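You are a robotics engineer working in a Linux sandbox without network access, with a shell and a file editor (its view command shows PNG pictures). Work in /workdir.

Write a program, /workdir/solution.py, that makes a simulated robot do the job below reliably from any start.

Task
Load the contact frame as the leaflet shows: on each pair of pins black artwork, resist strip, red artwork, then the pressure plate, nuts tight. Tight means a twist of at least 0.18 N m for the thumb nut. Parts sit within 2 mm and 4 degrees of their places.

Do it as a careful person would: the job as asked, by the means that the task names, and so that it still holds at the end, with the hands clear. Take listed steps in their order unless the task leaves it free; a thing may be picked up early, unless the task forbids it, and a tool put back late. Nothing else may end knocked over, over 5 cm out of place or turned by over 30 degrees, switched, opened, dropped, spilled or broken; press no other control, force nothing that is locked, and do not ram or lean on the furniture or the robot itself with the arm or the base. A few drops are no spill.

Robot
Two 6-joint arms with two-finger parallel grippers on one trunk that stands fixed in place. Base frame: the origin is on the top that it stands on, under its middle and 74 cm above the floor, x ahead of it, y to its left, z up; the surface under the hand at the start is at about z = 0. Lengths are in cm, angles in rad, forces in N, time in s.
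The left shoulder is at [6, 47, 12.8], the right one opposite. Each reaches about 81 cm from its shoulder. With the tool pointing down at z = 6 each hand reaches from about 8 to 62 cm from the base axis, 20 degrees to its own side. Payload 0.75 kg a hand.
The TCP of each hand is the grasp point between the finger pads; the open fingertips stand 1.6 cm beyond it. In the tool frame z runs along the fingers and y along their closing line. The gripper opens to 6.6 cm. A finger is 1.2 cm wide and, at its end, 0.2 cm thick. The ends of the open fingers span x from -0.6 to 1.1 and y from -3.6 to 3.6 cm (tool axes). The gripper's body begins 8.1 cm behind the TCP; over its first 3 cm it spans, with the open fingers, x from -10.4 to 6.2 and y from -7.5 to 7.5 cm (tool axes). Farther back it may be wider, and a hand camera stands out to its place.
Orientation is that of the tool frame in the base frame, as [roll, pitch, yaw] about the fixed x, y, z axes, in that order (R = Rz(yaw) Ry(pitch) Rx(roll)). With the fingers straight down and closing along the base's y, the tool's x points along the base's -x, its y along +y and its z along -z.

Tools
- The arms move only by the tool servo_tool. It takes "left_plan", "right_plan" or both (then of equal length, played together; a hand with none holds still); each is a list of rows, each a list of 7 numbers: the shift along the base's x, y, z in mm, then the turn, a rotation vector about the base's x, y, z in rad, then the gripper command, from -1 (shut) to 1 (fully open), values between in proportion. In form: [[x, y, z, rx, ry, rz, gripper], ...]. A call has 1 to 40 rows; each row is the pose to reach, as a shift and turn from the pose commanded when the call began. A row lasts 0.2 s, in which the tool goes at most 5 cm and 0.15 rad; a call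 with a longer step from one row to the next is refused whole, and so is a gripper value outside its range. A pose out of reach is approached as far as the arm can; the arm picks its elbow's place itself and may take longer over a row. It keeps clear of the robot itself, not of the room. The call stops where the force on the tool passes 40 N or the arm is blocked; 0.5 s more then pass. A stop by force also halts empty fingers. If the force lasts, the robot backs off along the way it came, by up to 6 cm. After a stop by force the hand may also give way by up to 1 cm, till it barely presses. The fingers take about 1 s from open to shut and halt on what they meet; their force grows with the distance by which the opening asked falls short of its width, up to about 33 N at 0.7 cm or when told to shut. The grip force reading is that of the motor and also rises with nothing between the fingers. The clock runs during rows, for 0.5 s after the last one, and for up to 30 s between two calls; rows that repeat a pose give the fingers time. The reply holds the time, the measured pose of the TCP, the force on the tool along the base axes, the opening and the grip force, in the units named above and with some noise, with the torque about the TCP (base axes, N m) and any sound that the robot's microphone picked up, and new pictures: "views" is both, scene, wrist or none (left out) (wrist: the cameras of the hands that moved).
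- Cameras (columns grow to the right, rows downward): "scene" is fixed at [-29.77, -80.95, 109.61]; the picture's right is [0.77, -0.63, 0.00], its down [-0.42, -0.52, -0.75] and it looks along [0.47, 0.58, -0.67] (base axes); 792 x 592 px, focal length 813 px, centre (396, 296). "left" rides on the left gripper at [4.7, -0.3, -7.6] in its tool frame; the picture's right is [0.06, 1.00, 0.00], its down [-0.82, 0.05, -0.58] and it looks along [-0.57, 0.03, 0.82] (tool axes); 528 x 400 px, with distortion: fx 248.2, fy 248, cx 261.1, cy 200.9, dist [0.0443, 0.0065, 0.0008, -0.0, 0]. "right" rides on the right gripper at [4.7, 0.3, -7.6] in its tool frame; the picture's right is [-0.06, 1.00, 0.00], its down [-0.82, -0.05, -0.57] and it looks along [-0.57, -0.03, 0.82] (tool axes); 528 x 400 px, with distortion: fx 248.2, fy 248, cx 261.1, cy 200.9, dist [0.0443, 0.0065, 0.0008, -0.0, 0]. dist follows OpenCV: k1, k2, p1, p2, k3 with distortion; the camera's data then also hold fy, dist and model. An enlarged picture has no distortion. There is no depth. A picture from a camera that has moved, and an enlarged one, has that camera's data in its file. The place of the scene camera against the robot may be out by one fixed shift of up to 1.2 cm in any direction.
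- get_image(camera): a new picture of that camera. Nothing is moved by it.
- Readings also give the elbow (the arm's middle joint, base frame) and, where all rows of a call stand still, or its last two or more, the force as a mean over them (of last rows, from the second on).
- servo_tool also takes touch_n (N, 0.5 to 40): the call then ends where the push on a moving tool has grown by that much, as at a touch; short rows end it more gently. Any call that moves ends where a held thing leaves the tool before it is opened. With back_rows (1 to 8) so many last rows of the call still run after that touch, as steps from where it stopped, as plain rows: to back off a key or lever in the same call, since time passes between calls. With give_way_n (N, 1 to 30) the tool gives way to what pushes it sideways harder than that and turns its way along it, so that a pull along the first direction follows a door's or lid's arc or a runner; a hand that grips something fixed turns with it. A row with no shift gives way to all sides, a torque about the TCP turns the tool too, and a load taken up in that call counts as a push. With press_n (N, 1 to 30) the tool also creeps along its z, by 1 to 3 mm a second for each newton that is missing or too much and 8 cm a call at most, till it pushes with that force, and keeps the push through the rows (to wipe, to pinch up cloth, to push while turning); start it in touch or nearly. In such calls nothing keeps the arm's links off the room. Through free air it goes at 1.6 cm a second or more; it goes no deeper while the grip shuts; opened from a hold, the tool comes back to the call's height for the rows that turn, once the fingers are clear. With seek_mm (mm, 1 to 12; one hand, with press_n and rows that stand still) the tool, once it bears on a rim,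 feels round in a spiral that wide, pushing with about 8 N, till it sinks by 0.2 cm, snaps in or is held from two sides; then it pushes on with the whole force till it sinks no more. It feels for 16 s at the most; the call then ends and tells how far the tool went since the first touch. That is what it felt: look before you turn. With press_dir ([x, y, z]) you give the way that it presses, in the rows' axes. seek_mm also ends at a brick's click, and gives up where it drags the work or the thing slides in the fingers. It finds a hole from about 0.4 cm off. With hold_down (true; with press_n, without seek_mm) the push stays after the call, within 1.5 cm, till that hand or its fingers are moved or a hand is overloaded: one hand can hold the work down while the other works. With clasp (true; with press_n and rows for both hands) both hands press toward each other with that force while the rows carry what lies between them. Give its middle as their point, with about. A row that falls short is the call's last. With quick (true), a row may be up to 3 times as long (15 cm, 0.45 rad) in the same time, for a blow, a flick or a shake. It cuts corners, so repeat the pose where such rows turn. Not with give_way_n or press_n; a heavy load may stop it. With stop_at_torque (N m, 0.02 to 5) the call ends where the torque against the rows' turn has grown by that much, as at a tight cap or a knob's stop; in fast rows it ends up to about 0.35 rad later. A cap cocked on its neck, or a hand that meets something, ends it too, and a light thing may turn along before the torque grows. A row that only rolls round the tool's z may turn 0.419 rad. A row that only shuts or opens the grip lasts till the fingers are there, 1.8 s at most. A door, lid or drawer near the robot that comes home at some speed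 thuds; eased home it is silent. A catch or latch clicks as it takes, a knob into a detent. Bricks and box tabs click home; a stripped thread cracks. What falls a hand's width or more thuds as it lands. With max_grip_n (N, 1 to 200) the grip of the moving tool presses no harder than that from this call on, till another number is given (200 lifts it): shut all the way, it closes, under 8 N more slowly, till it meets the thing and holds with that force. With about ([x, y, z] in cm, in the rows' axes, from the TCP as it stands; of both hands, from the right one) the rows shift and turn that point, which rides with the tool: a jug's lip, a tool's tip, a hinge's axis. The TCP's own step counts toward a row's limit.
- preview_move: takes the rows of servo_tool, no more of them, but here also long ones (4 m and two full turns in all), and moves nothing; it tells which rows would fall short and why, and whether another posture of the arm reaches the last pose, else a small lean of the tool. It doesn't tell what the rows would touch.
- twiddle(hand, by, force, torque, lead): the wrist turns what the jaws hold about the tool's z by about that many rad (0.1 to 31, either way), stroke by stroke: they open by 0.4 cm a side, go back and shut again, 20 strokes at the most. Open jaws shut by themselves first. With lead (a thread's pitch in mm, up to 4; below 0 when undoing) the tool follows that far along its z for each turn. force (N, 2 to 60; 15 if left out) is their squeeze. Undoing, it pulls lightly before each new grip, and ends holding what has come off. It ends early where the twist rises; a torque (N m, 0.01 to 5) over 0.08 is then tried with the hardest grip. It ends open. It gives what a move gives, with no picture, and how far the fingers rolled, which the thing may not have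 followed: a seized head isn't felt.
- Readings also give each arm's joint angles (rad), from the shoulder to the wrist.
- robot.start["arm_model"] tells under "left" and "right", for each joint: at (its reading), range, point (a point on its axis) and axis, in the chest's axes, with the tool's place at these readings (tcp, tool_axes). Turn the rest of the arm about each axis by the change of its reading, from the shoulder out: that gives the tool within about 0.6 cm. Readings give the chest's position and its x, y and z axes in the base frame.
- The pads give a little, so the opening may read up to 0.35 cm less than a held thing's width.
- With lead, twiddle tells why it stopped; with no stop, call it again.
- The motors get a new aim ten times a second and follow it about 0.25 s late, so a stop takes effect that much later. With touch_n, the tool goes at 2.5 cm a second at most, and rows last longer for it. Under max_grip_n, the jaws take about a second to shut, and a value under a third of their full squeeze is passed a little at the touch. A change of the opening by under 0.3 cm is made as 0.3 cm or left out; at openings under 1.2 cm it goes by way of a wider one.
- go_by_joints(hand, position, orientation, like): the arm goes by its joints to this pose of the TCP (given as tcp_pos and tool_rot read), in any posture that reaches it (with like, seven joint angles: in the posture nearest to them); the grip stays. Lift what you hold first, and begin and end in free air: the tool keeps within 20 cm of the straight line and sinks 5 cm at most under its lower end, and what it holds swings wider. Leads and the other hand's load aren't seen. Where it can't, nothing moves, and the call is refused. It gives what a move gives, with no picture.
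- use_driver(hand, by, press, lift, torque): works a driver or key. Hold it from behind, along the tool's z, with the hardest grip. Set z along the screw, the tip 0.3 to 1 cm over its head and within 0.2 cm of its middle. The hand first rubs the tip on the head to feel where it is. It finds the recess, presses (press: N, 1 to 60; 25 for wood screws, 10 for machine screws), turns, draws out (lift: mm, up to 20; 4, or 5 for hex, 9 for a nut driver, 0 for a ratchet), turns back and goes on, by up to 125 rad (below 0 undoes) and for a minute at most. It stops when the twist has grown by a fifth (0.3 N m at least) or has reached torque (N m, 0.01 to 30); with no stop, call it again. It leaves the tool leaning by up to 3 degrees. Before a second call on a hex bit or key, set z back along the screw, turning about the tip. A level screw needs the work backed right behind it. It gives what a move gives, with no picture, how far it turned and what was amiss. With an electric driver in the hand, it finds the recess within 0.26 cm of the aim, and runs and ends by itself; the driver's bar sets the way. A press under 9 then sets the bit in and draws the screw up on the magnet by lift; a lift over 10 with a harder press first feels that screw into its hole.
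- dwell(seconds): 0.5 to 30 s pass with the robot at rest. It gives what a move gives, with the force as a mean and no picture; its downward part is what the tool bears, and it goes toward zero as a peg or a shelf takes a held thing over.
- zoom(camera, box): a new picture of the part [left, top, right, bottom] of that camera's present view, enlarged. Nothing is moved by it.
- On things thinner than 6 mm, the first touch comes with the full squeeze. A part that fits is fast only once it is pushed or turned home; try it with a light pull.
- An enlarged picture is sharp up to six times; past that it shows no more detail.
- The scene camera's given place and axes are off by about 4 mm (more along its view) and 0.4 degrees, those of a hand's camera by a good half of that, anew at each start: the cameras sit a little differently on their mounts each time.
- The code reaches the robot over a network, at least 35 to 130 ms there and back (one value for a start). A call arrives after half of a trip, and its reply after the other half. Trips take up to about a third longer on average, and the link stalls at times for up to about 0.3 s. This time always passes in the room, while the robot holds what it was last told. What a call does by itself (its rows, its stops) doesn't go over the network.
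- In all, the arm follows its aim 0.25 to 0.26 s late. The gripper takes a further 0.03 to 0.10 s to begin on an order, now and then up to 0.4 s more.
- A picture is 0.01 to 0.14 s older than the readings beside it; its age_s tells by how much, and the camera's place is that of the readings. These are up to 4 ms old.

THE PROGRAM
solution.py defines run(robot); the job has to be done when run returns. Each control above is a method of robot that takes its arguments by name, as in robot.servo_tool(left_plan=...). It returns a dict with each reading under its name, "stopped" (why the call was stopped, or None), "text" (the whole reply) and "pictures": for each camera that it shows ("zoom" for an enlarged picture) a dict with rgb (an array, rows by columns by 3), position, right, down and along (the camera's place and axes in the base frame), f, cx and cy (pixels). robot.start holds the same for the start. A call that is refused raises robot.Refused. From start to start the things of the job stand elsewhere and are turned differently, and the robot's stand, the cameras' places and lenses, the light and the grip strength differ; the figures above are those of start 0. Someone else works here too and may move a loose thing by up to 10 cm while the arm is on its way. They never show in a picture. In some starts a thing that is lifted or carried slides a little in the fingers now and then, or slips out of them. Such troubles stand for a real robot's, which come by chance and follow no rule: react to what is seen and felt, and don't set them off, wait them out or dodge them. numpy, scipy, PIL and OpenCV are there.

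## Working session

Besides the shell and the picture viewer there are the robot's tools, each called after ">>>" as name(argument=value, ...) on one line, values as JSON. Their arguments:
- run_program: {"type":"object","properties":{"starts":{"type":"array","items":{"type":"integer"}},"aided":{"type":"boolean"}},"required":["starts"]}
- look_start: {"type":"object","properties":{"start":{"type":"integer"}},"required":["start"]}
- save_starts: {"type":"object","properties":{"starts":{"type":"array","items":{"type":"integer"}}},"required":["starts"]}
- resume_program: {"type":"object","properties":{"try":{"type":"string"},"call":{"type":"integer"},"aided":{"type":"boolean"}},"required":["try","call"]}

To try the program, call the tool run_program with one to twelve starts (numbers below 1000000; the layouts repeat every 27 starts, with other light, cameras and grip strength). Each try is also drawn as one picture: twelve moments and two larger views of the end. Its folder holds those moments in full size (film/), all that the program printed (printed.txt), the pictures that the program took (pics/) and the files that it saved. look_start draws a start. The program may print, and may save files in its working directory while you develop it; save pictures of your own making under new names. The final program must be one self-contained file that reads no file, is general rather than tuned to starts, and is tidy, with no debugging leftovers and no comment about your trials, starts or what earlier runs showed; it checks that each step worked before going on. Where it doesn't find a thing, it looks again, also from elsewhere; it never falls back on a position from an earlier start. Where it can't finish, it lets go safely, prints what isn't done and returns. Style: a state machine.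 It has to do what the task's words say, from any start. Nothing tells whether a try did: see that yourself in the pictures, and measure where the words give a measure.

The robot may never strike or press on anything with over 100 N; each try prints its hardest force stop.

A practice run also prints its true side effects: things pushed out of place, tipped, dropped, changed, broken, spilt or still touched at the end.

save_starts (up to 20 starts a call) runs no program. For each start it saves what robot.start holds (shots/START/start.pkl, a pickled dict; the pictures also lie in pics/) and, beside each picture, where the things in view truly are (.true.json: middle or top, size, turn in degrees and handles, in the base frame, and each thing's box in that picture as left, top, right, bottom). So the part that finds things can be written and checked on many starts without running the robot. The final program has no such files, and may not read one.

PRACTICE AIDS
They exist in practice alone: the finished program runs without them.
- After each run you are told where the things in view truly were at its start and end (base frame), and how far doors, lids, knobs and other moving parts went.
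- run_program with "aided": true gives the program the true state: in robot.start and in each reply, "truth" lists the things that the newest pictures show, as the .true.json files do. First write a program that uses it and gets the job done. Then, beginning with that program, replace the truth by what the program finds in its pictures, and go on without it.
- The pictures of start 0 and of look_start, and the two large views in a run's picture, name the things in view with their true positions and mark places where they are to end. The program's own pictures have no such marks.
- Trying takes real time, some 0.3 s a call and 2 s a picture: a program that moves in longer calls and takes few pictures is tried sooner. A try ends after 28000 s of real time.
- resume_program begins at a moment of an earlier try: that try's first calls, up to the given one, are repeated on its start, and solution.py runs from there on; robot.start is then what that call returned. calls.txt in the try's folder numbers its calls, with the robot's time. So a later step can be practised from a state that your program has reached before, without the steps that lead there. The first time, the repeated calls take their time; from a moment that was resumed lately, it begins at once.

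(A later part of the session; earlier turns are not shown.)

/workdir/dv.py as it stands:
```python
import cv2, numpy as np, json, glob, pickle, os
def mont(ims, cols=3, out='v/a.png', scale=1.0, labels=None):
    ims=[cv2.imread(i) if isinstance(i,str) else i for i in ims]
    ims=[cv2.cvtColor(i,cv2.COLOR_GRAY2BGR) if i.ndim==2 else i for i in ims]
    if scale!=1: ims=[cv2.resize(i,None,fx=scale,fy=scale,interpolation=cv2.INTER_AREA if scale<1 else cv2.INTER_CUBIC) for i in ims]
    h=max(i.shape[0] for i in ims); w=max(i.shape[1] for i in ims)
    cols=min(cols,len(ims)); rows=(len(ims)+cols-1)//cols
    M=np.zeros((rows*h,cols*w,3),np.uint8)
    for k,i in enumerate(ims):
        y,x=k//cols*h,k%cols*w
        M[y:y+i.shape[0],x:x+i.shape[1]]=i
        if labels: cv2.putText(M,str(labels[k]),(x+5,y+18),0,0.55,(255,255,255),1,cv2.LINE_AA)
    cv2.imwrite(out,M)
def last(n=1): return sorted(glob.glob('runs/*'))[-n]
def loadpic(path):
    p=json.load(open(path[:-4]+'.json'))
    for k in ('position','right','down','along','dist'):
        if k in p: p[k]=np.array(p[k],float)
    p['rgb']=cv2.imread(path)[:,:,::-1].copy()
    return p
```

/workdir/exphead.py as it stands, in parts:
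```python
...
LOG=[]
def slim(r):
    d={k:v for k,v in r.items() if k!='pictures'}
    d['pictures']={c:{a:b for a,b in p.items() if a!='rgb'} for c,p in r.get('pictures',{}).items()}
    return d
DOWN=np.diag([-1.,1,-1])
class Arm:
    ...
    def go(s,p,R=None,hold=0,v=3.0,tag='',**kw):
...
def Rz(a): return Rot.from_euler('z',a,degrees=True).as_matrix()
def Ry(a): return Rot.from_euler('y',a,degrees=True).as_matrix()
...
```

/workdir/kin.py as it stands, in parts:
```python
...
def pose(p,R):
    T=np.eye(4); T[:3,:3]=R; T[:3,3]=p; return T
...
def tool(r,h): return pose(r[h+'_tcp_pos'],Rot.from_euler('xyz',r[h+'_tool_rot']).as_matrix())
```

>>> run_program(starts=[0,1,9,10])

```text
start 0: the program ran to its end; ended at 64 s after 42 calls; force stops 0; side effects: none; picture: runs/006_start0/film.png
truly, at the start (base frame, cm): register pin middle [19.0, 43.6, 2.1], turned 84.0 degrees; register pin middle [18.6, 39.7, 2.1], turned 84.0 degrees; register pin middle [18.1, 35.7, 2.1], turned 84.0 degrees; register pin middle [17.7, 31.7, 2.1], turned 84.0 degrees; bottom artwork middle [32.4, 40.2, 1.6], turned 8.0 degrees; resist strip middle [48.2, 42.5, 1.5], turned 8.0 degrees; top artwork middle [40.3, 41.4, 1.6], turned 8.0 degrees; bottom artwork middle [38.1, -6.3, 1.6], turned -22.0 degrees; resist strip middle [30.7, -3.3, 1.5], turned -22.0 degrees; top artwork middle [45.5, -9.3, 1.6], turned -22.0 degrees; pressure plate middle [47.8, 19.4, 1.7], turned -87.0 degrees; thumb nut middle [16.1, -6.4, 0.8], turned -75.0 degrees; thumb nut middle [17.9, 14.1, 0.8], turned 142.0 degrees; leaflet middle [59.9, -51.0, 13.3], turned -90.0 degrees; spacer sleeve middle [42.5, -33.0, 1.6], turned 90.0 degrees; spacer sleeve middle [36.5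, -33.0, 1.6], turned 90.0 degrees
truly, at the end (base frame, cm): register pin middle [19.0, 43.6, 2.1], turned 84.0 degrees; register pin middle [18.6, 39.7, 2.1], turned 84.0 degrees; register pin middle [18.1, 35.7, 2.1], turned 84.0 degrees; register pin middle [17.7, 31.7, 2.1], turned 84.0 degrees; bottom artwork middle [32.4, 40.2, 1.6], turned 8.0 degrees; resist strip middle [48.2, 42.5, 1.5], turned 8.0 degrees; top artwork middle [40.3, 41.4, 1.6], turned 8.0 degrees; bottom artwork middle [38.1, -6.3, 1.6], turned -22.0 degrees; resist strip middle [30.7, -3.3, 1.5], turned -22.0 degrees; top artwork middle [45.5, -9.3, 1.6], turned -22.0 degrees; pressure plate middle [47.8, 19.4, 1.7], turned -87.0 degrees; thumb nut middle [16.1, -6.4, 0.8], turned -75.0 degrees; thumb nut middle [17.9, 14.1, 0.8], turned 142.0 degrees; contact frame base middle [31.0, 19.0, 2.7], turned -90.0 degrees; register pin holder middle [18.4, 37.7, 0.7], turned -96.0 degrees; leaflet middle [59.9, -51.0, 13.3], turned -90.0 degrees

start 1: the program ran to its end; ended at 67 s after 42 calls; force stops 0; side effects: none; picture: runs/006_start1/film.png
truly, at the start (base frame, cm): register pin middle [23.0, 50.1, 2.1], turned 76.0 degrees; register pin middle [22.0, 46.2, 2.1], turned 76.0 degrees; register pin middle [21.1, 42.3, 2.1], turned 76.0 degrees; register pin middle [20.1, 38.4, 2.1], turned 76.0 degrees; bottom artwork middle [32.6, 41.4, 1.6], turned 0.0 degrees; resist strip middle [48.6, 41.5, 1.5], turned 0.0 degrees; top artwork middle [40.6, 41.4, 1.6], turned 0.0 degrees; bottom artwork middle [38.1, -4.8, 1.6], turned -8.0 degrees; resist strip middle [30.2, -3.6, 1.5], turned -8.0 degrees; top artwork middle [46.0, -6.0, 1.6], turned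 -8.0 degrees; pressure plate middle [46.1, 19.2, 1.7], turned -90.0 degrees; thumb nut middle [34.1, -15.4, 0.8], turned -124.0 degrees; thumb nut middle [16.7, -3.8, 0.8], turned 78.0 degrees; leaflet middle [59.9, -51.0, 13.3], turned -90.0 degrees; spacer sleeve middle [42.5, -33.0, 1.6], turned 90.0 degrees; spacer sleeve middle [36.5, -33.0, 1.6], turned 90.0 degrees
truly, at the end (base frame, cm): register pin middle [23.0, 50.1, 2.1], turned 76.0 degrees; register pin middle [22.0, 46.2, 2.1], turned 76.0 degrees; register pin middle [21.1, 42.3, 2.1], turned 76.0 degrees; register pin middle [20.1, 38.4, 2.1], turned 76.0 degrees; bottom artwork middle [32.6, 41.4, 1.6], turned 0.0 degrees; resist strip middle [48.6, 41.5, 1.5], turned 0.0 degrees; top artwork middle [40.6, 41.4, 1.6], turned 0.0 degrees; bottom artwork middle [38.1, -4.8, 1.6], turned -8.0 degrees; resist strip middle [30.2, -3.6, 1.5], turned -8.0 degrees; top artwork middle [46.0, -6.0, 1.6], turned -8.0 degrees; pressure plate middle [46.1, 19.2, 1.7], turned -90.0 degrees; thumb nut middle [34.1, -15.4, 0.8], turned -124.0 degrees; thumb nut middle [16.7, -3.8, 0.8], turned 78.0 degrees; contact frame base middle [31.0, 19.0, 2.7], turned -90.0 degrees; leaflet middle [59.9, -51.0, 13.3], turned -90.0 degrees; spacer sleeve middle [42.5, -33.0, 1.6], turned 90.0 degrees

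start 9: the program ran to its end; ended at 68 s after 42 calls; force stops 0; side effects: none; picture: runs/006_start9/film.png
truly, at the start (base frame, cm): register pin middle [25.0, 50.9, 2.1], turned 77.0 degrees; register pin middle [24.1, 47.0, 2.1], turned 77.0 degrees; register pin middle [23.2, 43.1, 2.1], turned 77.0 degrees; register pin middle [22.3, 39.2, 2.1], turned 77.0 degrees; bottom artwork middle [34.3, 44.6, 1.6], turned 5.0 degrees; resist strip middle [50.3, 45.9, 1.5], turned 5.0 degrees; top artwork middle [42.3, 45.2, 1.6], turned 5.0 degrees; bottom artwork middle [45.5, -7.5, 1.6], turned -10.0 degrees; resist strip middle [37.7, -6.1, 1.5], turned -10.0 degrees; top artwork middle [53.4, -8.9, 1.6], turned -10.0 degrees; pressure plate middle [47.8, 19.6, 1.7], turned -90.0 degrees; thumb nut middle [13.8, 15.2, 0.8], turned 44.0 degrees; thumb nut middle [24.5, -0.1, 0.8], turned -151.0 degrees; leaflet middle [59.9, -51.0, 13.3], turned -90.0 degrees; spacer sleeve middle [42.5, -33.0, 1.6], turned 90.0 degrees; spacer sleeve middle [36.5, -33.0, 1.6], turned 90.0 degrees
truly, at the end (base frame, cm): register pin middle [25.0, 50.9, 2.1], turned 77.0 degrees; register pin middle [24.1, 47.0, 2.1], turned 77.0 degrees; register pin middle [23.2, 43.1, 2.1], turned 77.0 degrees; register pin middle [22.3, 39.2, 2.1], turned 77.0 degrees; bottom artwork middle [34.3, 44.6, 1.6], turned 5.0 degrees; resist strip middle [50.3, 45.9, 1.5], turned 5.0 degrees; top artwork middle [42.3, 45.2, 1.6], turned 5.0 degrees; bottom artwork middle [45.5, -7.5, 1.6], turned -10.0 degrees; resist strip middle [37.7, -6.1, 1.5], turned -10.0 degrees; top artwork middle [53.4, -8.9, 1.6], turned -10.0 degrees; pressure plate middle [47.8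, 19.6, 1.7], turned -90.0 degrees; thumb nut middle [13.8, 15.2, 0.8], turned 44.0 degrees; thumb nut middle [24.5, -0.1, 0.8], turned -151.0 degrees; contact frame base middle [31.0, 19.0, 2.7], turned -90.0 degrees; leaflet middle [59.9, -51.0, 13.3], turned -90.0 degrees; spacer sleeve middle [42.5, -33.0, 1.6], turned 90.0 degrees

start 10: the program ran to its end; ended at 65 s after 42 calls; force stops 0; side effects: none; picture: runs/006_start10/film.png
truly, at the start (base frame, cm): register pin middle [17.9, 40.8, 2.1], turned 76.0 degrees; register pin middle [16.9, 37.0, 2.1], turned 76.0 degrees; register pin middle [16.0, 33.1, 2.1], turned 76.0 degrees; register pin middle [15.0, 29.2, 2.1], turned 76.0 degrees; bottom artwork middle [32.2, 42.5, 1.6], turned 6.0 degrees; resist strip middle [48.1, 44.1, 1.5], turned 6.0 degrees; top artwork middle [40.2, 43.3, 1.6], turned 6.0 degrees; bottom artwork middle [38.3, -4.4, 1.6], turned -10.0 degrees; resist strip middle [30.4, -2.9, 1.5], turned -10.0 degrees; top artwork middle [46.2, -5.8, 1.6], turned -10.0 degrees; pressure plate middle [46.5, 19.7, 1.7], turned -96.0 degrees; thumb nut middle [10.0, 16.2, 0.8], turned -85.0 degrees; thumb nut middle [19.5, -12.2, 0.8], turned -151.0 degrees; leaflet middle [59.9, -51.0, 13.3], turned -90.0 degrees; spacer sleeve middle [42.5, -33.0, 1.6], turned 90.0 degrees; spacer sleeve middle [36.5, -33.0, 1.6], turned 90.0 degrees
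truly, at the end (base frame, cm): register pin middle [17.9, 40.8, 2.1], turned 76.0 degrees; register pin middle [16.9, 37.0, 2.1], turned 76.0 degrees; register pin middle [16.0, 33.1, 2.1], turned 76.0 degrees; register pin middle [15.0, 29.2, 2.1], turned 76.0 degrees; bottom artwork middle [32.2, 42.5, 1.6], turned 6.0 degrees; resist strip middle [48.1, 44.1, 1.5], turned 6.0 degrees; top artwork middle [40.2, 43.3, 1.6], turned 6.0 degrees; bottom artwork middle [38.3, -4.4, 1.6], turned -10.0 degrees; resist strip middle [30.4, -2.9, 1.5], turned -10.0 degrees; top artwork middle [46.2, -5.8, 1.6], turned -10.0 degrees; pressure plate middle [46.5, 19.7, 1.7], turned -96.0 degrees; thumb nut middle [10.0, 16.2, 0.8], turned -85.0 degrees; thumb nut middle [19.5, -12.2, 0.8], turned -151.0 degrees; contact frame base middle [31.0, 19.0, 2.7], turned -90.0 degrees; register pin holder middle [16.5, 35.0, 0.7], turned -104.0 degrees; leaflet middle [59.9, -51.0, 13.3], turned -90.0 degrees
```

```bash
cd /workdir; ls runs; python3 -c "
from dv import *
d=last(4); print(d)
mont(sorted(glob.glob(d+'/pics/*_left.png'))[1::2],cols=5,scale=0.7)"
```

```text
003_start0
004_start5
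005_start0
006_start0
006_start1
006_start10
006_start9
runs/006_start0
```

View /workdir/v/a.png

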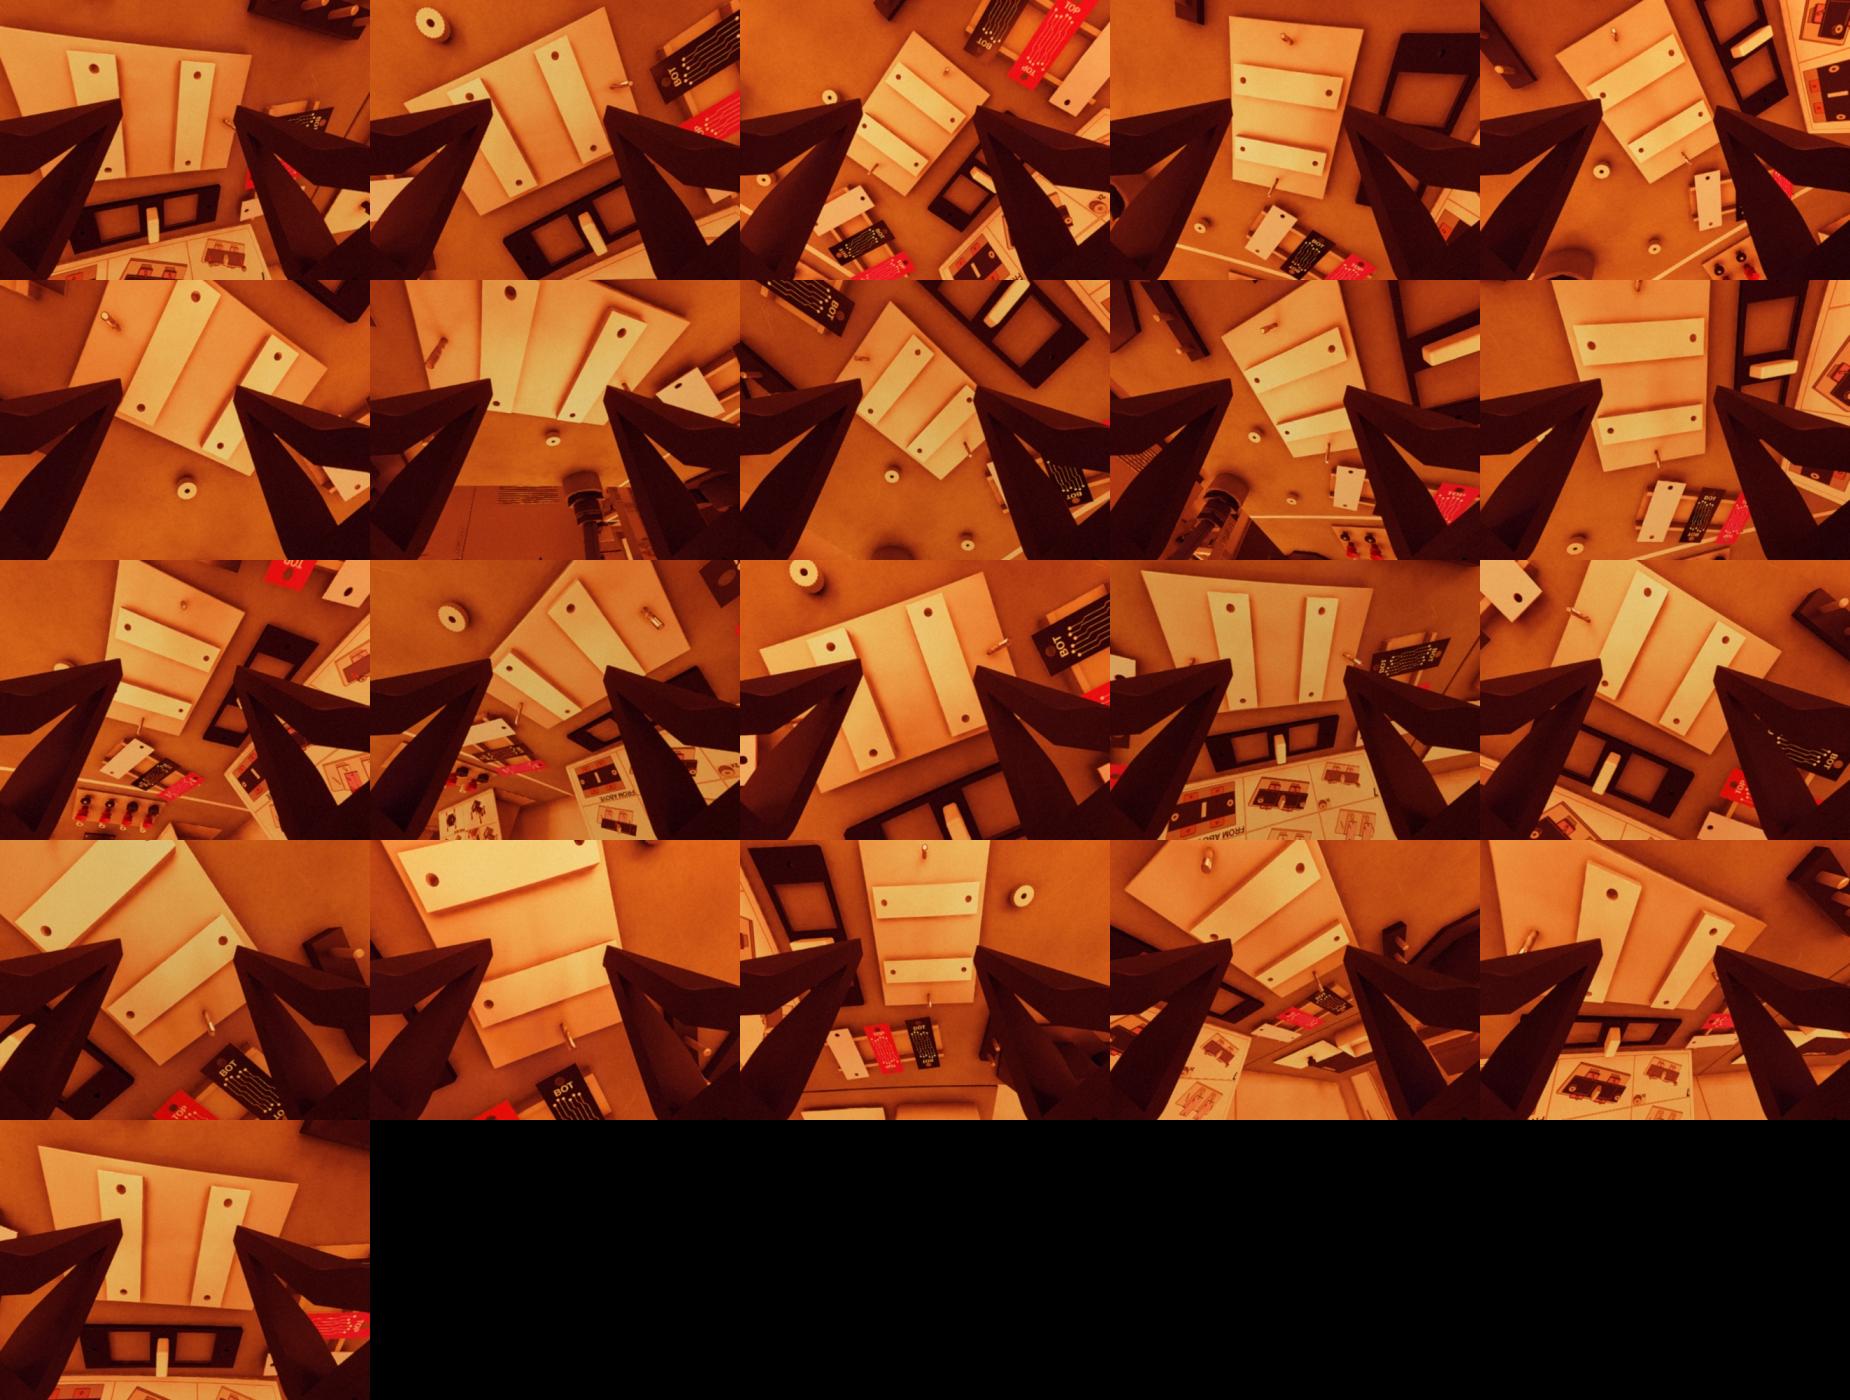

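```bash
cd /workdir; python3 - <<'EOF'
from dv import *
from kin import *
from scipy.optimize import least_squares
np.set_printoptions(suppress=True,linewidth=200,precision=2)
P=lambda i:loadpic('runs/003_start0/pics/%03d_zoom.png'%i)
def ray(p,u): return p['along']+p['right']*(u[0]-p['cx'])/p['f']+p['down']*(u[1]-p['cy'])/p['f']
def bp(p,u,z): d=ray(p,u); return p['position']+d*(z-p['position'][2])/d[2]
def hgt(p,u0,u1,z0):
    a=bp(p,u0,z0); return least_squares(lambda z:(bp(p,u1,z[0])-a)[:2],[z0+1]).x[0]
p=P(8)
print('base top z',hgt(p,(402,581),(402,566),0))
for u in [(60,228),(381,69),(735,375),(402,566)]: print(bp(p,u,1.0))
zb=hgt(p,(346,474),(345,453),1.0); print('bed z',zb)
for u in [(146,260),(429,117),(483,163),(198,311),(198,271),(430,153),(289,399),(576,244),(633,294),(345,453),(343,410),(578,283)]: print(bp(p,u,zb),end=' ')
print('\nstud',bp(p,(249,170),1),bp(p,(541,439),1),hgt(p,(541,439),(537,361),1))
p=P(12); o=np.array([0,1184]); print('plate z',hgt(p,np.array((540,1721))-o,np.array((539,1704))-o,0))
for u in [(82,1357),(266,1257),(727,1589),(539,1704),(207,1329),(597,1618),(167,1398),(321,1315),(280,1484),(358,1545),(512,1453),(636,1545),(477,1634)]:
    q=bp(p,np.array(u)-o,0.8); print((Rot.from_euler('z',-3,degrees=True).apply(q-[47.8,19.4,0])),end=' ')
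print()
for u in [(326,1436),(434,1371),(464,1389),(353,1456)]:
    q=bp(p,np.array(u)-o,3.4); print((Rot.from_euler('z',-3,degrees=True).apply(q-[47.8,19.4,0])),end=' ')
p=P(11); o=np.array([792,592]); print()
for u in [(869,803),(996,776),(1109,1040),(974,1073),(941,811),(1032,1032),(929,811),(953,811),(1146,763),(1246,976),(1131,763),(1161,763)]:
    q=bp(p,np.array(u)-o,1.6); print((Rot.from_euler('z',22,degrees=True).apply(q-[30.7,-3.3,0])),end=' ')
EOF
cat exphead.py - > solution.py <<'EOF'
def proj(p,X):
    d=np.array(X)-p['position']; z=d@p['along']
    return np.array([p['cx']+p['f']*(d@p['right'])/z,p['cy']+p['f']*(d@p['down'])/z])
def run(robot):
    L=Arm(robot,'left')
    def look(X,yaw,tilt,dist,k=(3,)):
        R=Rz(yaw)@Ry(tilt)@DOWN
        cam=np.array([4.7,-0.3,-7.6]); al=np.array([-0.25,0.02,0.97])
        p=np.array(X)-R@(cam+al*dist)
        L.go([*L.cp[:2],max(L.cp[2],12)]); L.go([*p[:2],max(p[2],12)],R)
        r=L.go(p,R,hold=1,views='wrist'); u=proj(r['pictures']['left'],X)
        for z in k:
            w,h=264/z,200/z; c=np.clip(u,[w,h],[528-w,400-h])
            robot.zoom(camera='left',box=[int(v) for v in (c[0]-w,c[1]-h,c[0]+w,c[1]+h)])
    look([25.5,23.5,2.2],0,0,14)
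    look([31,29,4.5],0,-10,14)
    look([18.1,35.7,3],0,0,13)
    look([17.9,14.1,1.6],-40,0,13)
    look([33,35,1.6],-82,0,13)
    look([40.9,36,1.6],-82,0,13)
    look([48.9,37,1.6],-82,0,13)
    look([47.3,29,0.8],-87,0,15)
    look([47.8,19.4,1.5],0,10,25,k=(1.5,))
    L.go([30,25,15],DOWN)
    for g in (0.5,0,-0.5,-0.76,-1):
        L.g=g; r=L.go(L.cp,hold=4,views='wrist'); print(g,r['left_opening'],r['left_grasp_force'])
    robot.zoom(camera='left',box=[176,90,352,223])
    pickle.dump((slim(robot.start),LOG),open('log.pkl','wb'))
EOF
```

```text
base top z 0.8043016572549013
[23.26 29.17  1.  ]
[38.94 29.14  1.  ]
[38.98  5.5   1.  ]
[23.25  5.45  1.  ]
bed z 2.1194445515206506
[24.35 24.29  2.12] [38.   24.26  2.12] [38.03 20.56  2.12] [24.34 20.55  2.12] [25.59 22.46  2.12] [36.73 22.42  2.12] [24.35 14.29  2.12] [38.02 14.33  2.12] [38.01 10.63  2.12] [24.37 10.59  2.12] [25.6  12.51  2.12] [36.73 12.48  2.12] 
stud [31.09 27.31  1.  ] [31.11  7.46  1.  ] 5.129102475338918
plate z 0.7484715883249676
[-4.31  9.78  0.8 ] [3.96 9.72 0.8 ] [  3.82 -13.56   0.8 ] [ -4.41 -13.42   0.8 ] [-0.15  8.05  0.8 ] [ -0.28 -11.73   0.8 ] [-3.54  6.13  0.8 ] [3.28 5.98 0.8 ] [-3.59  0.17  0.8 ] [-3.67 -3.87  0.8 ] [ 3.22 -3.87  0.8 ] [  3.1  -10.02   0.8 ] [-3.67 -9.68  0.8 ] 
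[-2.79 -1.33  3.4 ] [ 2.08 -1.23  3.4 ] [ 2.19 -2.6   3.4 ] [-2.8  -2.68  3.4 ] 
[-1.86  5.24  1.6 ] [3.02 5.18 1.6 ] [ 3.06 -8.17  1.6 ] [-1.85 -8.2   1.6 ] [0.56 4.07 1.6 ] [ 0.61 -7.03  1.6 ] [0.14 4.2  1.6 ] [0.99 3.94 1.6 ] [8.56 4.17 1.6 ] [ 8.61 -6.81  1.6 ] [8.03 4.33 1.6 ] [9.1 4.  1.6] 
```

>>> run_program(starts=[0])

```text
start 0: the program ran to its end; ended at 45 s after 43 calls; force stops 0; side effects: none; picture: runs/007_start0/film.png
truly, at the start (base frame, cm): register pin middle [19.0, 43.6, 2.1], turned 84.0 degrees; register pin middle [18.6, 39.7, 2.1], turned 84.0 degrees; register pin middle [18.1, 35.7, 2.1], turned 84.0 degrees; register pin middle [17.7, 31.7, 2.1], turned 84.0 degrees; bottom artwork middle [32.4, 40.2, 1.6], turned 8.0 degrees; resist strip middle [48.2, 42.5, 1.5], turned 8.0 degrees; top artwork middle [40.3, 41.4, 1.6], turned 8.0 degrees; bottom artwork middle [38.1, -6.3, 1.6], turned -22.0 degrees; resist strip middle [30.7, -3.3, 1.5], turned -22.0 degrees; top artwork middle [45.5, -9.3, 1.6], turned -22.0 degrees; pressure plate middle [47.8, 19.4, 1.7], turned -87.0 degrees; thumb nut middle [16.1, -6.4, 0.8], turned -75.0 degrees; thumb nut middle [17.9, 14.1, 0.8], turned 142.0 degrees; leaflet middle [59.9, -51.0, 13.3], turned -90.0 degrees; spacer sleeve middle [42.5, -33.0, 1.6], turned 90.0 degrees; spacer sleeve middle [36.5, -33.0, 1.6], turned 90.0 degrees
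truly, at the end (base frame, cm): register pin middle [19.0, 43.6, 2.1], turned 84.0 degrees; register pin middle [18.6, 39.7, 2.1], turned 84.0 degrees; register pin middle [18.1, 35.7, 2.1], turned 84.0 degrees; register pin middle [17.7, 31.7, 2.1], turned 84.0 degrees; bottom artwork middle [32.4, 40.2, 1.6], turned 8.0 degrees; resist strip middle [48.2, 42.5, 1.5], turned 8.0 degrees; top artwork middle [40.3, 41.4, 1.6], turned 8.0 degrees; bottom artwork middle [38.1, -6.3, 1.6], turned -22.0 degrees; resist strip middle [30.7, -3.3, 1.5], turned -22.0 degrees; top artwork middle [45.5, -9.3, 1.6], turned -22.0 degrees; pressure plate middle [47.8, 19.4, 1.7], turned -87.0 degrees; thumb nut middle [16.1, -6.4, 0.8], turned -75.0 degrees; thumb nut middle [17.9, 14.1, 0.8], turned 142.0 degrees; contact frame base middle [31.0, 19.0, 2.7], turned -90.0 degrees; register pin holder middle [18.4, 37.7, 0.7], turned -96.0 degrees; leaflet middle [59.9, -51.0, 13.3], turned -90.0 degrees
0.5 5.0 0.2
0 3.3 0.1
-0.5 1.59 0.0
-0.76 0.8 0.0
-1 0.0 26.2
```

```bash
cd /workdir; python3 -c "
from dv import *
d=last(); print(d); f=sorted(glob.glob(d+'/pics/*_zoom.png'))+sorted(glob.glob(d+'/pics/*_left.png'))[-2:]
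mont(f,cols=3,labels=[os.path.basename(x) for x in f])"
```

```text
runs/007_start0
```

View /workdir/v/a.png

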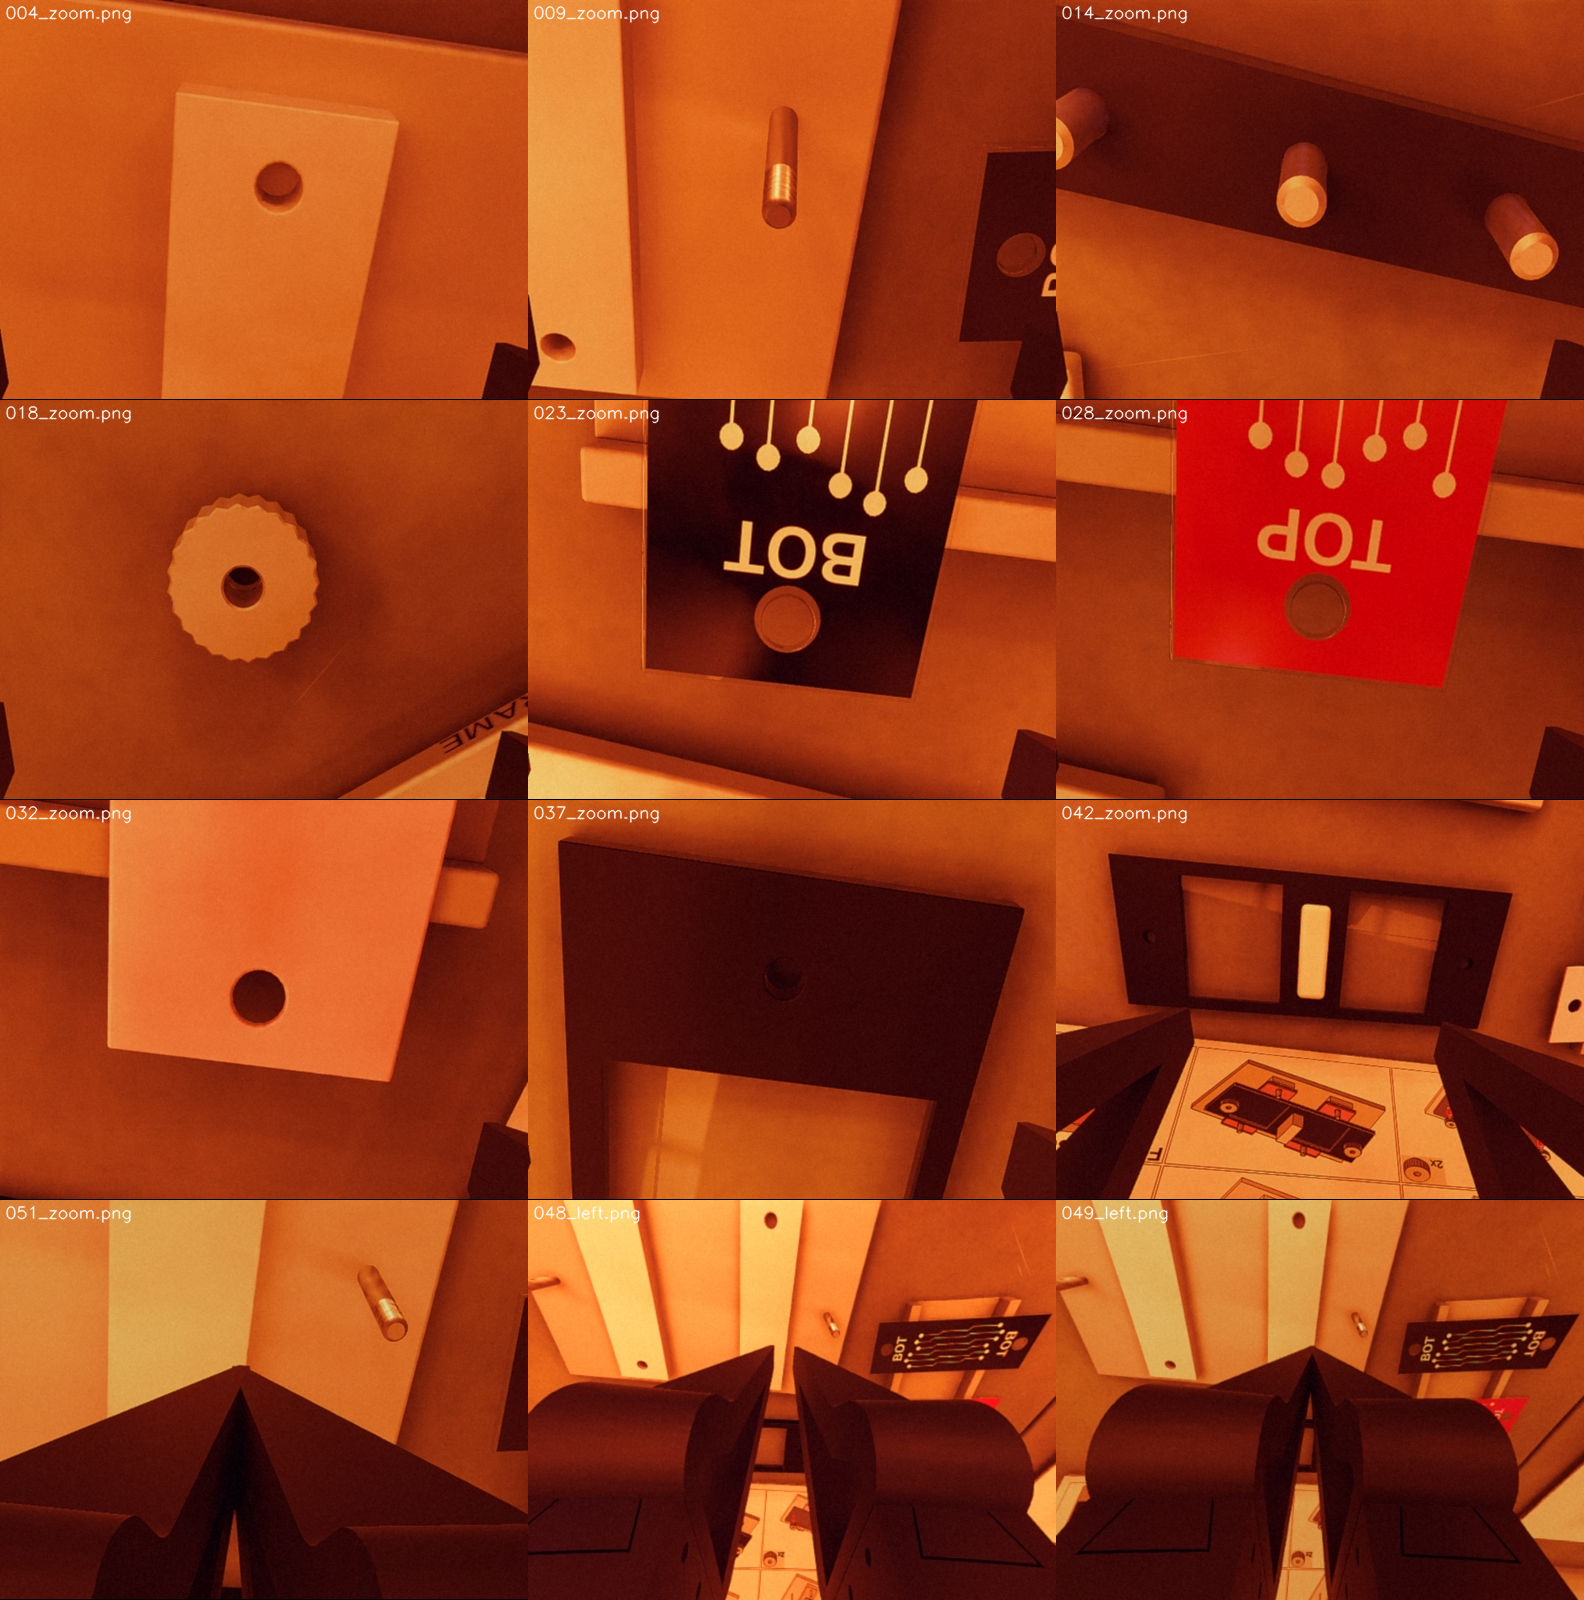

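```bash
cd /workdir; python3 - <<'EOF'
from dv import *
from kin import *
np.set_printoptions(suppress=True,linewidth=200,precision=3)
# camera-in-tool across starts, lens data
for s in (0,1,2,3,9,10,27):
    d=pickle.load(open(f'shots/{s}/start.pkl','rb'))
    for h in ('left','right'):
        p=d['pictures'][h]; T=tool(d,h); C=pose(p['position'],np.c_[p['right'],p['down'],p['along']])
        X=np.linalg.inv(T)@C
        print(s,h,X[:3,3],X[:3,2],X[:3,0],p['f'],p.get('fy'),p['cx'],p['cy'],p.get('dist'),p['rgb'].shape)
f=sorted(glob.glob('runs/007_start0/pics/*_left.png'))
ims=[cv2.imread(x) for x in f[-6:]]
ims=[np.clip((i[:,:,2]/255.)**0.6*1.6*255,0,255).astype(np.uint8) for i in ims]
mont(ims,cols=3)
EOF
```

```text
0 left [ 4.718 -0.19  -7.589] [-0.574  0.034  0.818] [0.06  0.998 0.   ] 248.2 248.0 261.1 200.9 [ 0.044  0.006  0.001 -0.     0.   ] (400, 528, 3)
0 right [ 4.597  0.271 -7.655] [-0.573 -0.035  0.819] [-0.061  0.998  0.001] 248.2 248.0 261.1 200.9 [ 0.044  0.006  0.001 -0.     0.   ] (400, 528, 3)
1 left [ 4.658 -0.19  -7.597] [-0.573  0.035  0.819] [ 0.061  0.998 -0.   ] 248.2 248.0 261.1 200.9 [ 0.044  0.006  0.001 -0.     0.   ] (400, 528, 3)
1 right [ 4.608  0.23  -7.63 ] [-0.573 -0.034  0.819] [-0.06   0.998 -0.001] 248.2 248.0 261.1 200.9 [ 0.044  0.006  0.001 -0.     0.   ] (400, 528, 3)
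2 left [ 4.653 -0.323 -7.567] [-0.574  0.036  0.818] [ 0.06   0.998 -0.002] 248.2 248.0 261.1 200.9 [ 0.044  0.006  0.001 -0.     0.   ] (400, 528, 3)
2 right [ 4.774  0.25  -7.608] [-0.575 -0.035  0.817] [-0.061  0.998 -0.   ] 248.2 248.0 261.1 200.9 [ 0.044  0.006  0.001 -0.     0.   ] (400, 528, 3)
3 left [ 4.768 -0.195 -7.596] [-0.574  0.035  0.818] [0.061 0.998 0.001] 248.2 248.0 261.1 200.9 [ 0.044  0.006  0.001 -0.     0.   ] (400, 528, 3)
3 right [ 4.62   0.335 -7.668] [-0.575 -0.034  0.818] [-0.059  0.998 -0.001] 248.2 248.0 261.1 200.9 [ 0.044  0.006  0.001 -0.     0.   ] (400, 528, 3)
9 left [ 4.768 -0.35  -7.579] [-0.574  0.035  0.818] [0.061 0.998 0.   ] 248.2 248.0 261.1 200.9 [ 0.044  0.006  0.001 -0.     0.   ] (400, 528, 3)
9 right [ 4.763  0.375 -7.649] [-0.574 -0.034  0.818] [-0.059  0.998 -0.   ] 248.2 248.0 261.1 200.9 [ 0.044  0.006  0.001 -0.     0.   ] (400, 528, 3)
10 left [ 4.648 -0.194 -7.598] [-0.576  0.035  0.817] [0.061 0.998 0.   ] 248.2 248.0 261.1 200.9 [ 0.044  0.006  0.001 -0.     0.   ] (400, 528, 3)
10 right [ 4.663  0.204 -7.629] [-0.576 -0.035  0.817] [-0.06   0.998 -0.   ] 248.2 248.0 261.1 200.9 [ 0.044  0.006  0.001 -0.     0.   ] (400, 528, 3)
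27 left [ 4.688 -0.155 -7.607] [-0.574  0.034  0.818] [0.059 0.998 0.001] 248.2 248.0 261.1 200.9 [ 0.044  0.006  0.001 -0.     0.   ] (400, 528, 3)
27 right [ 4.632  0.226 -7.638] [-0.574 -0.034  0.818] [-0.059  0.998 -0.   ] 248.2 248.0 261.1 200.9 [ 0.044  0.006  0.001 -0.     0.   ] (400, 528, 3)
```

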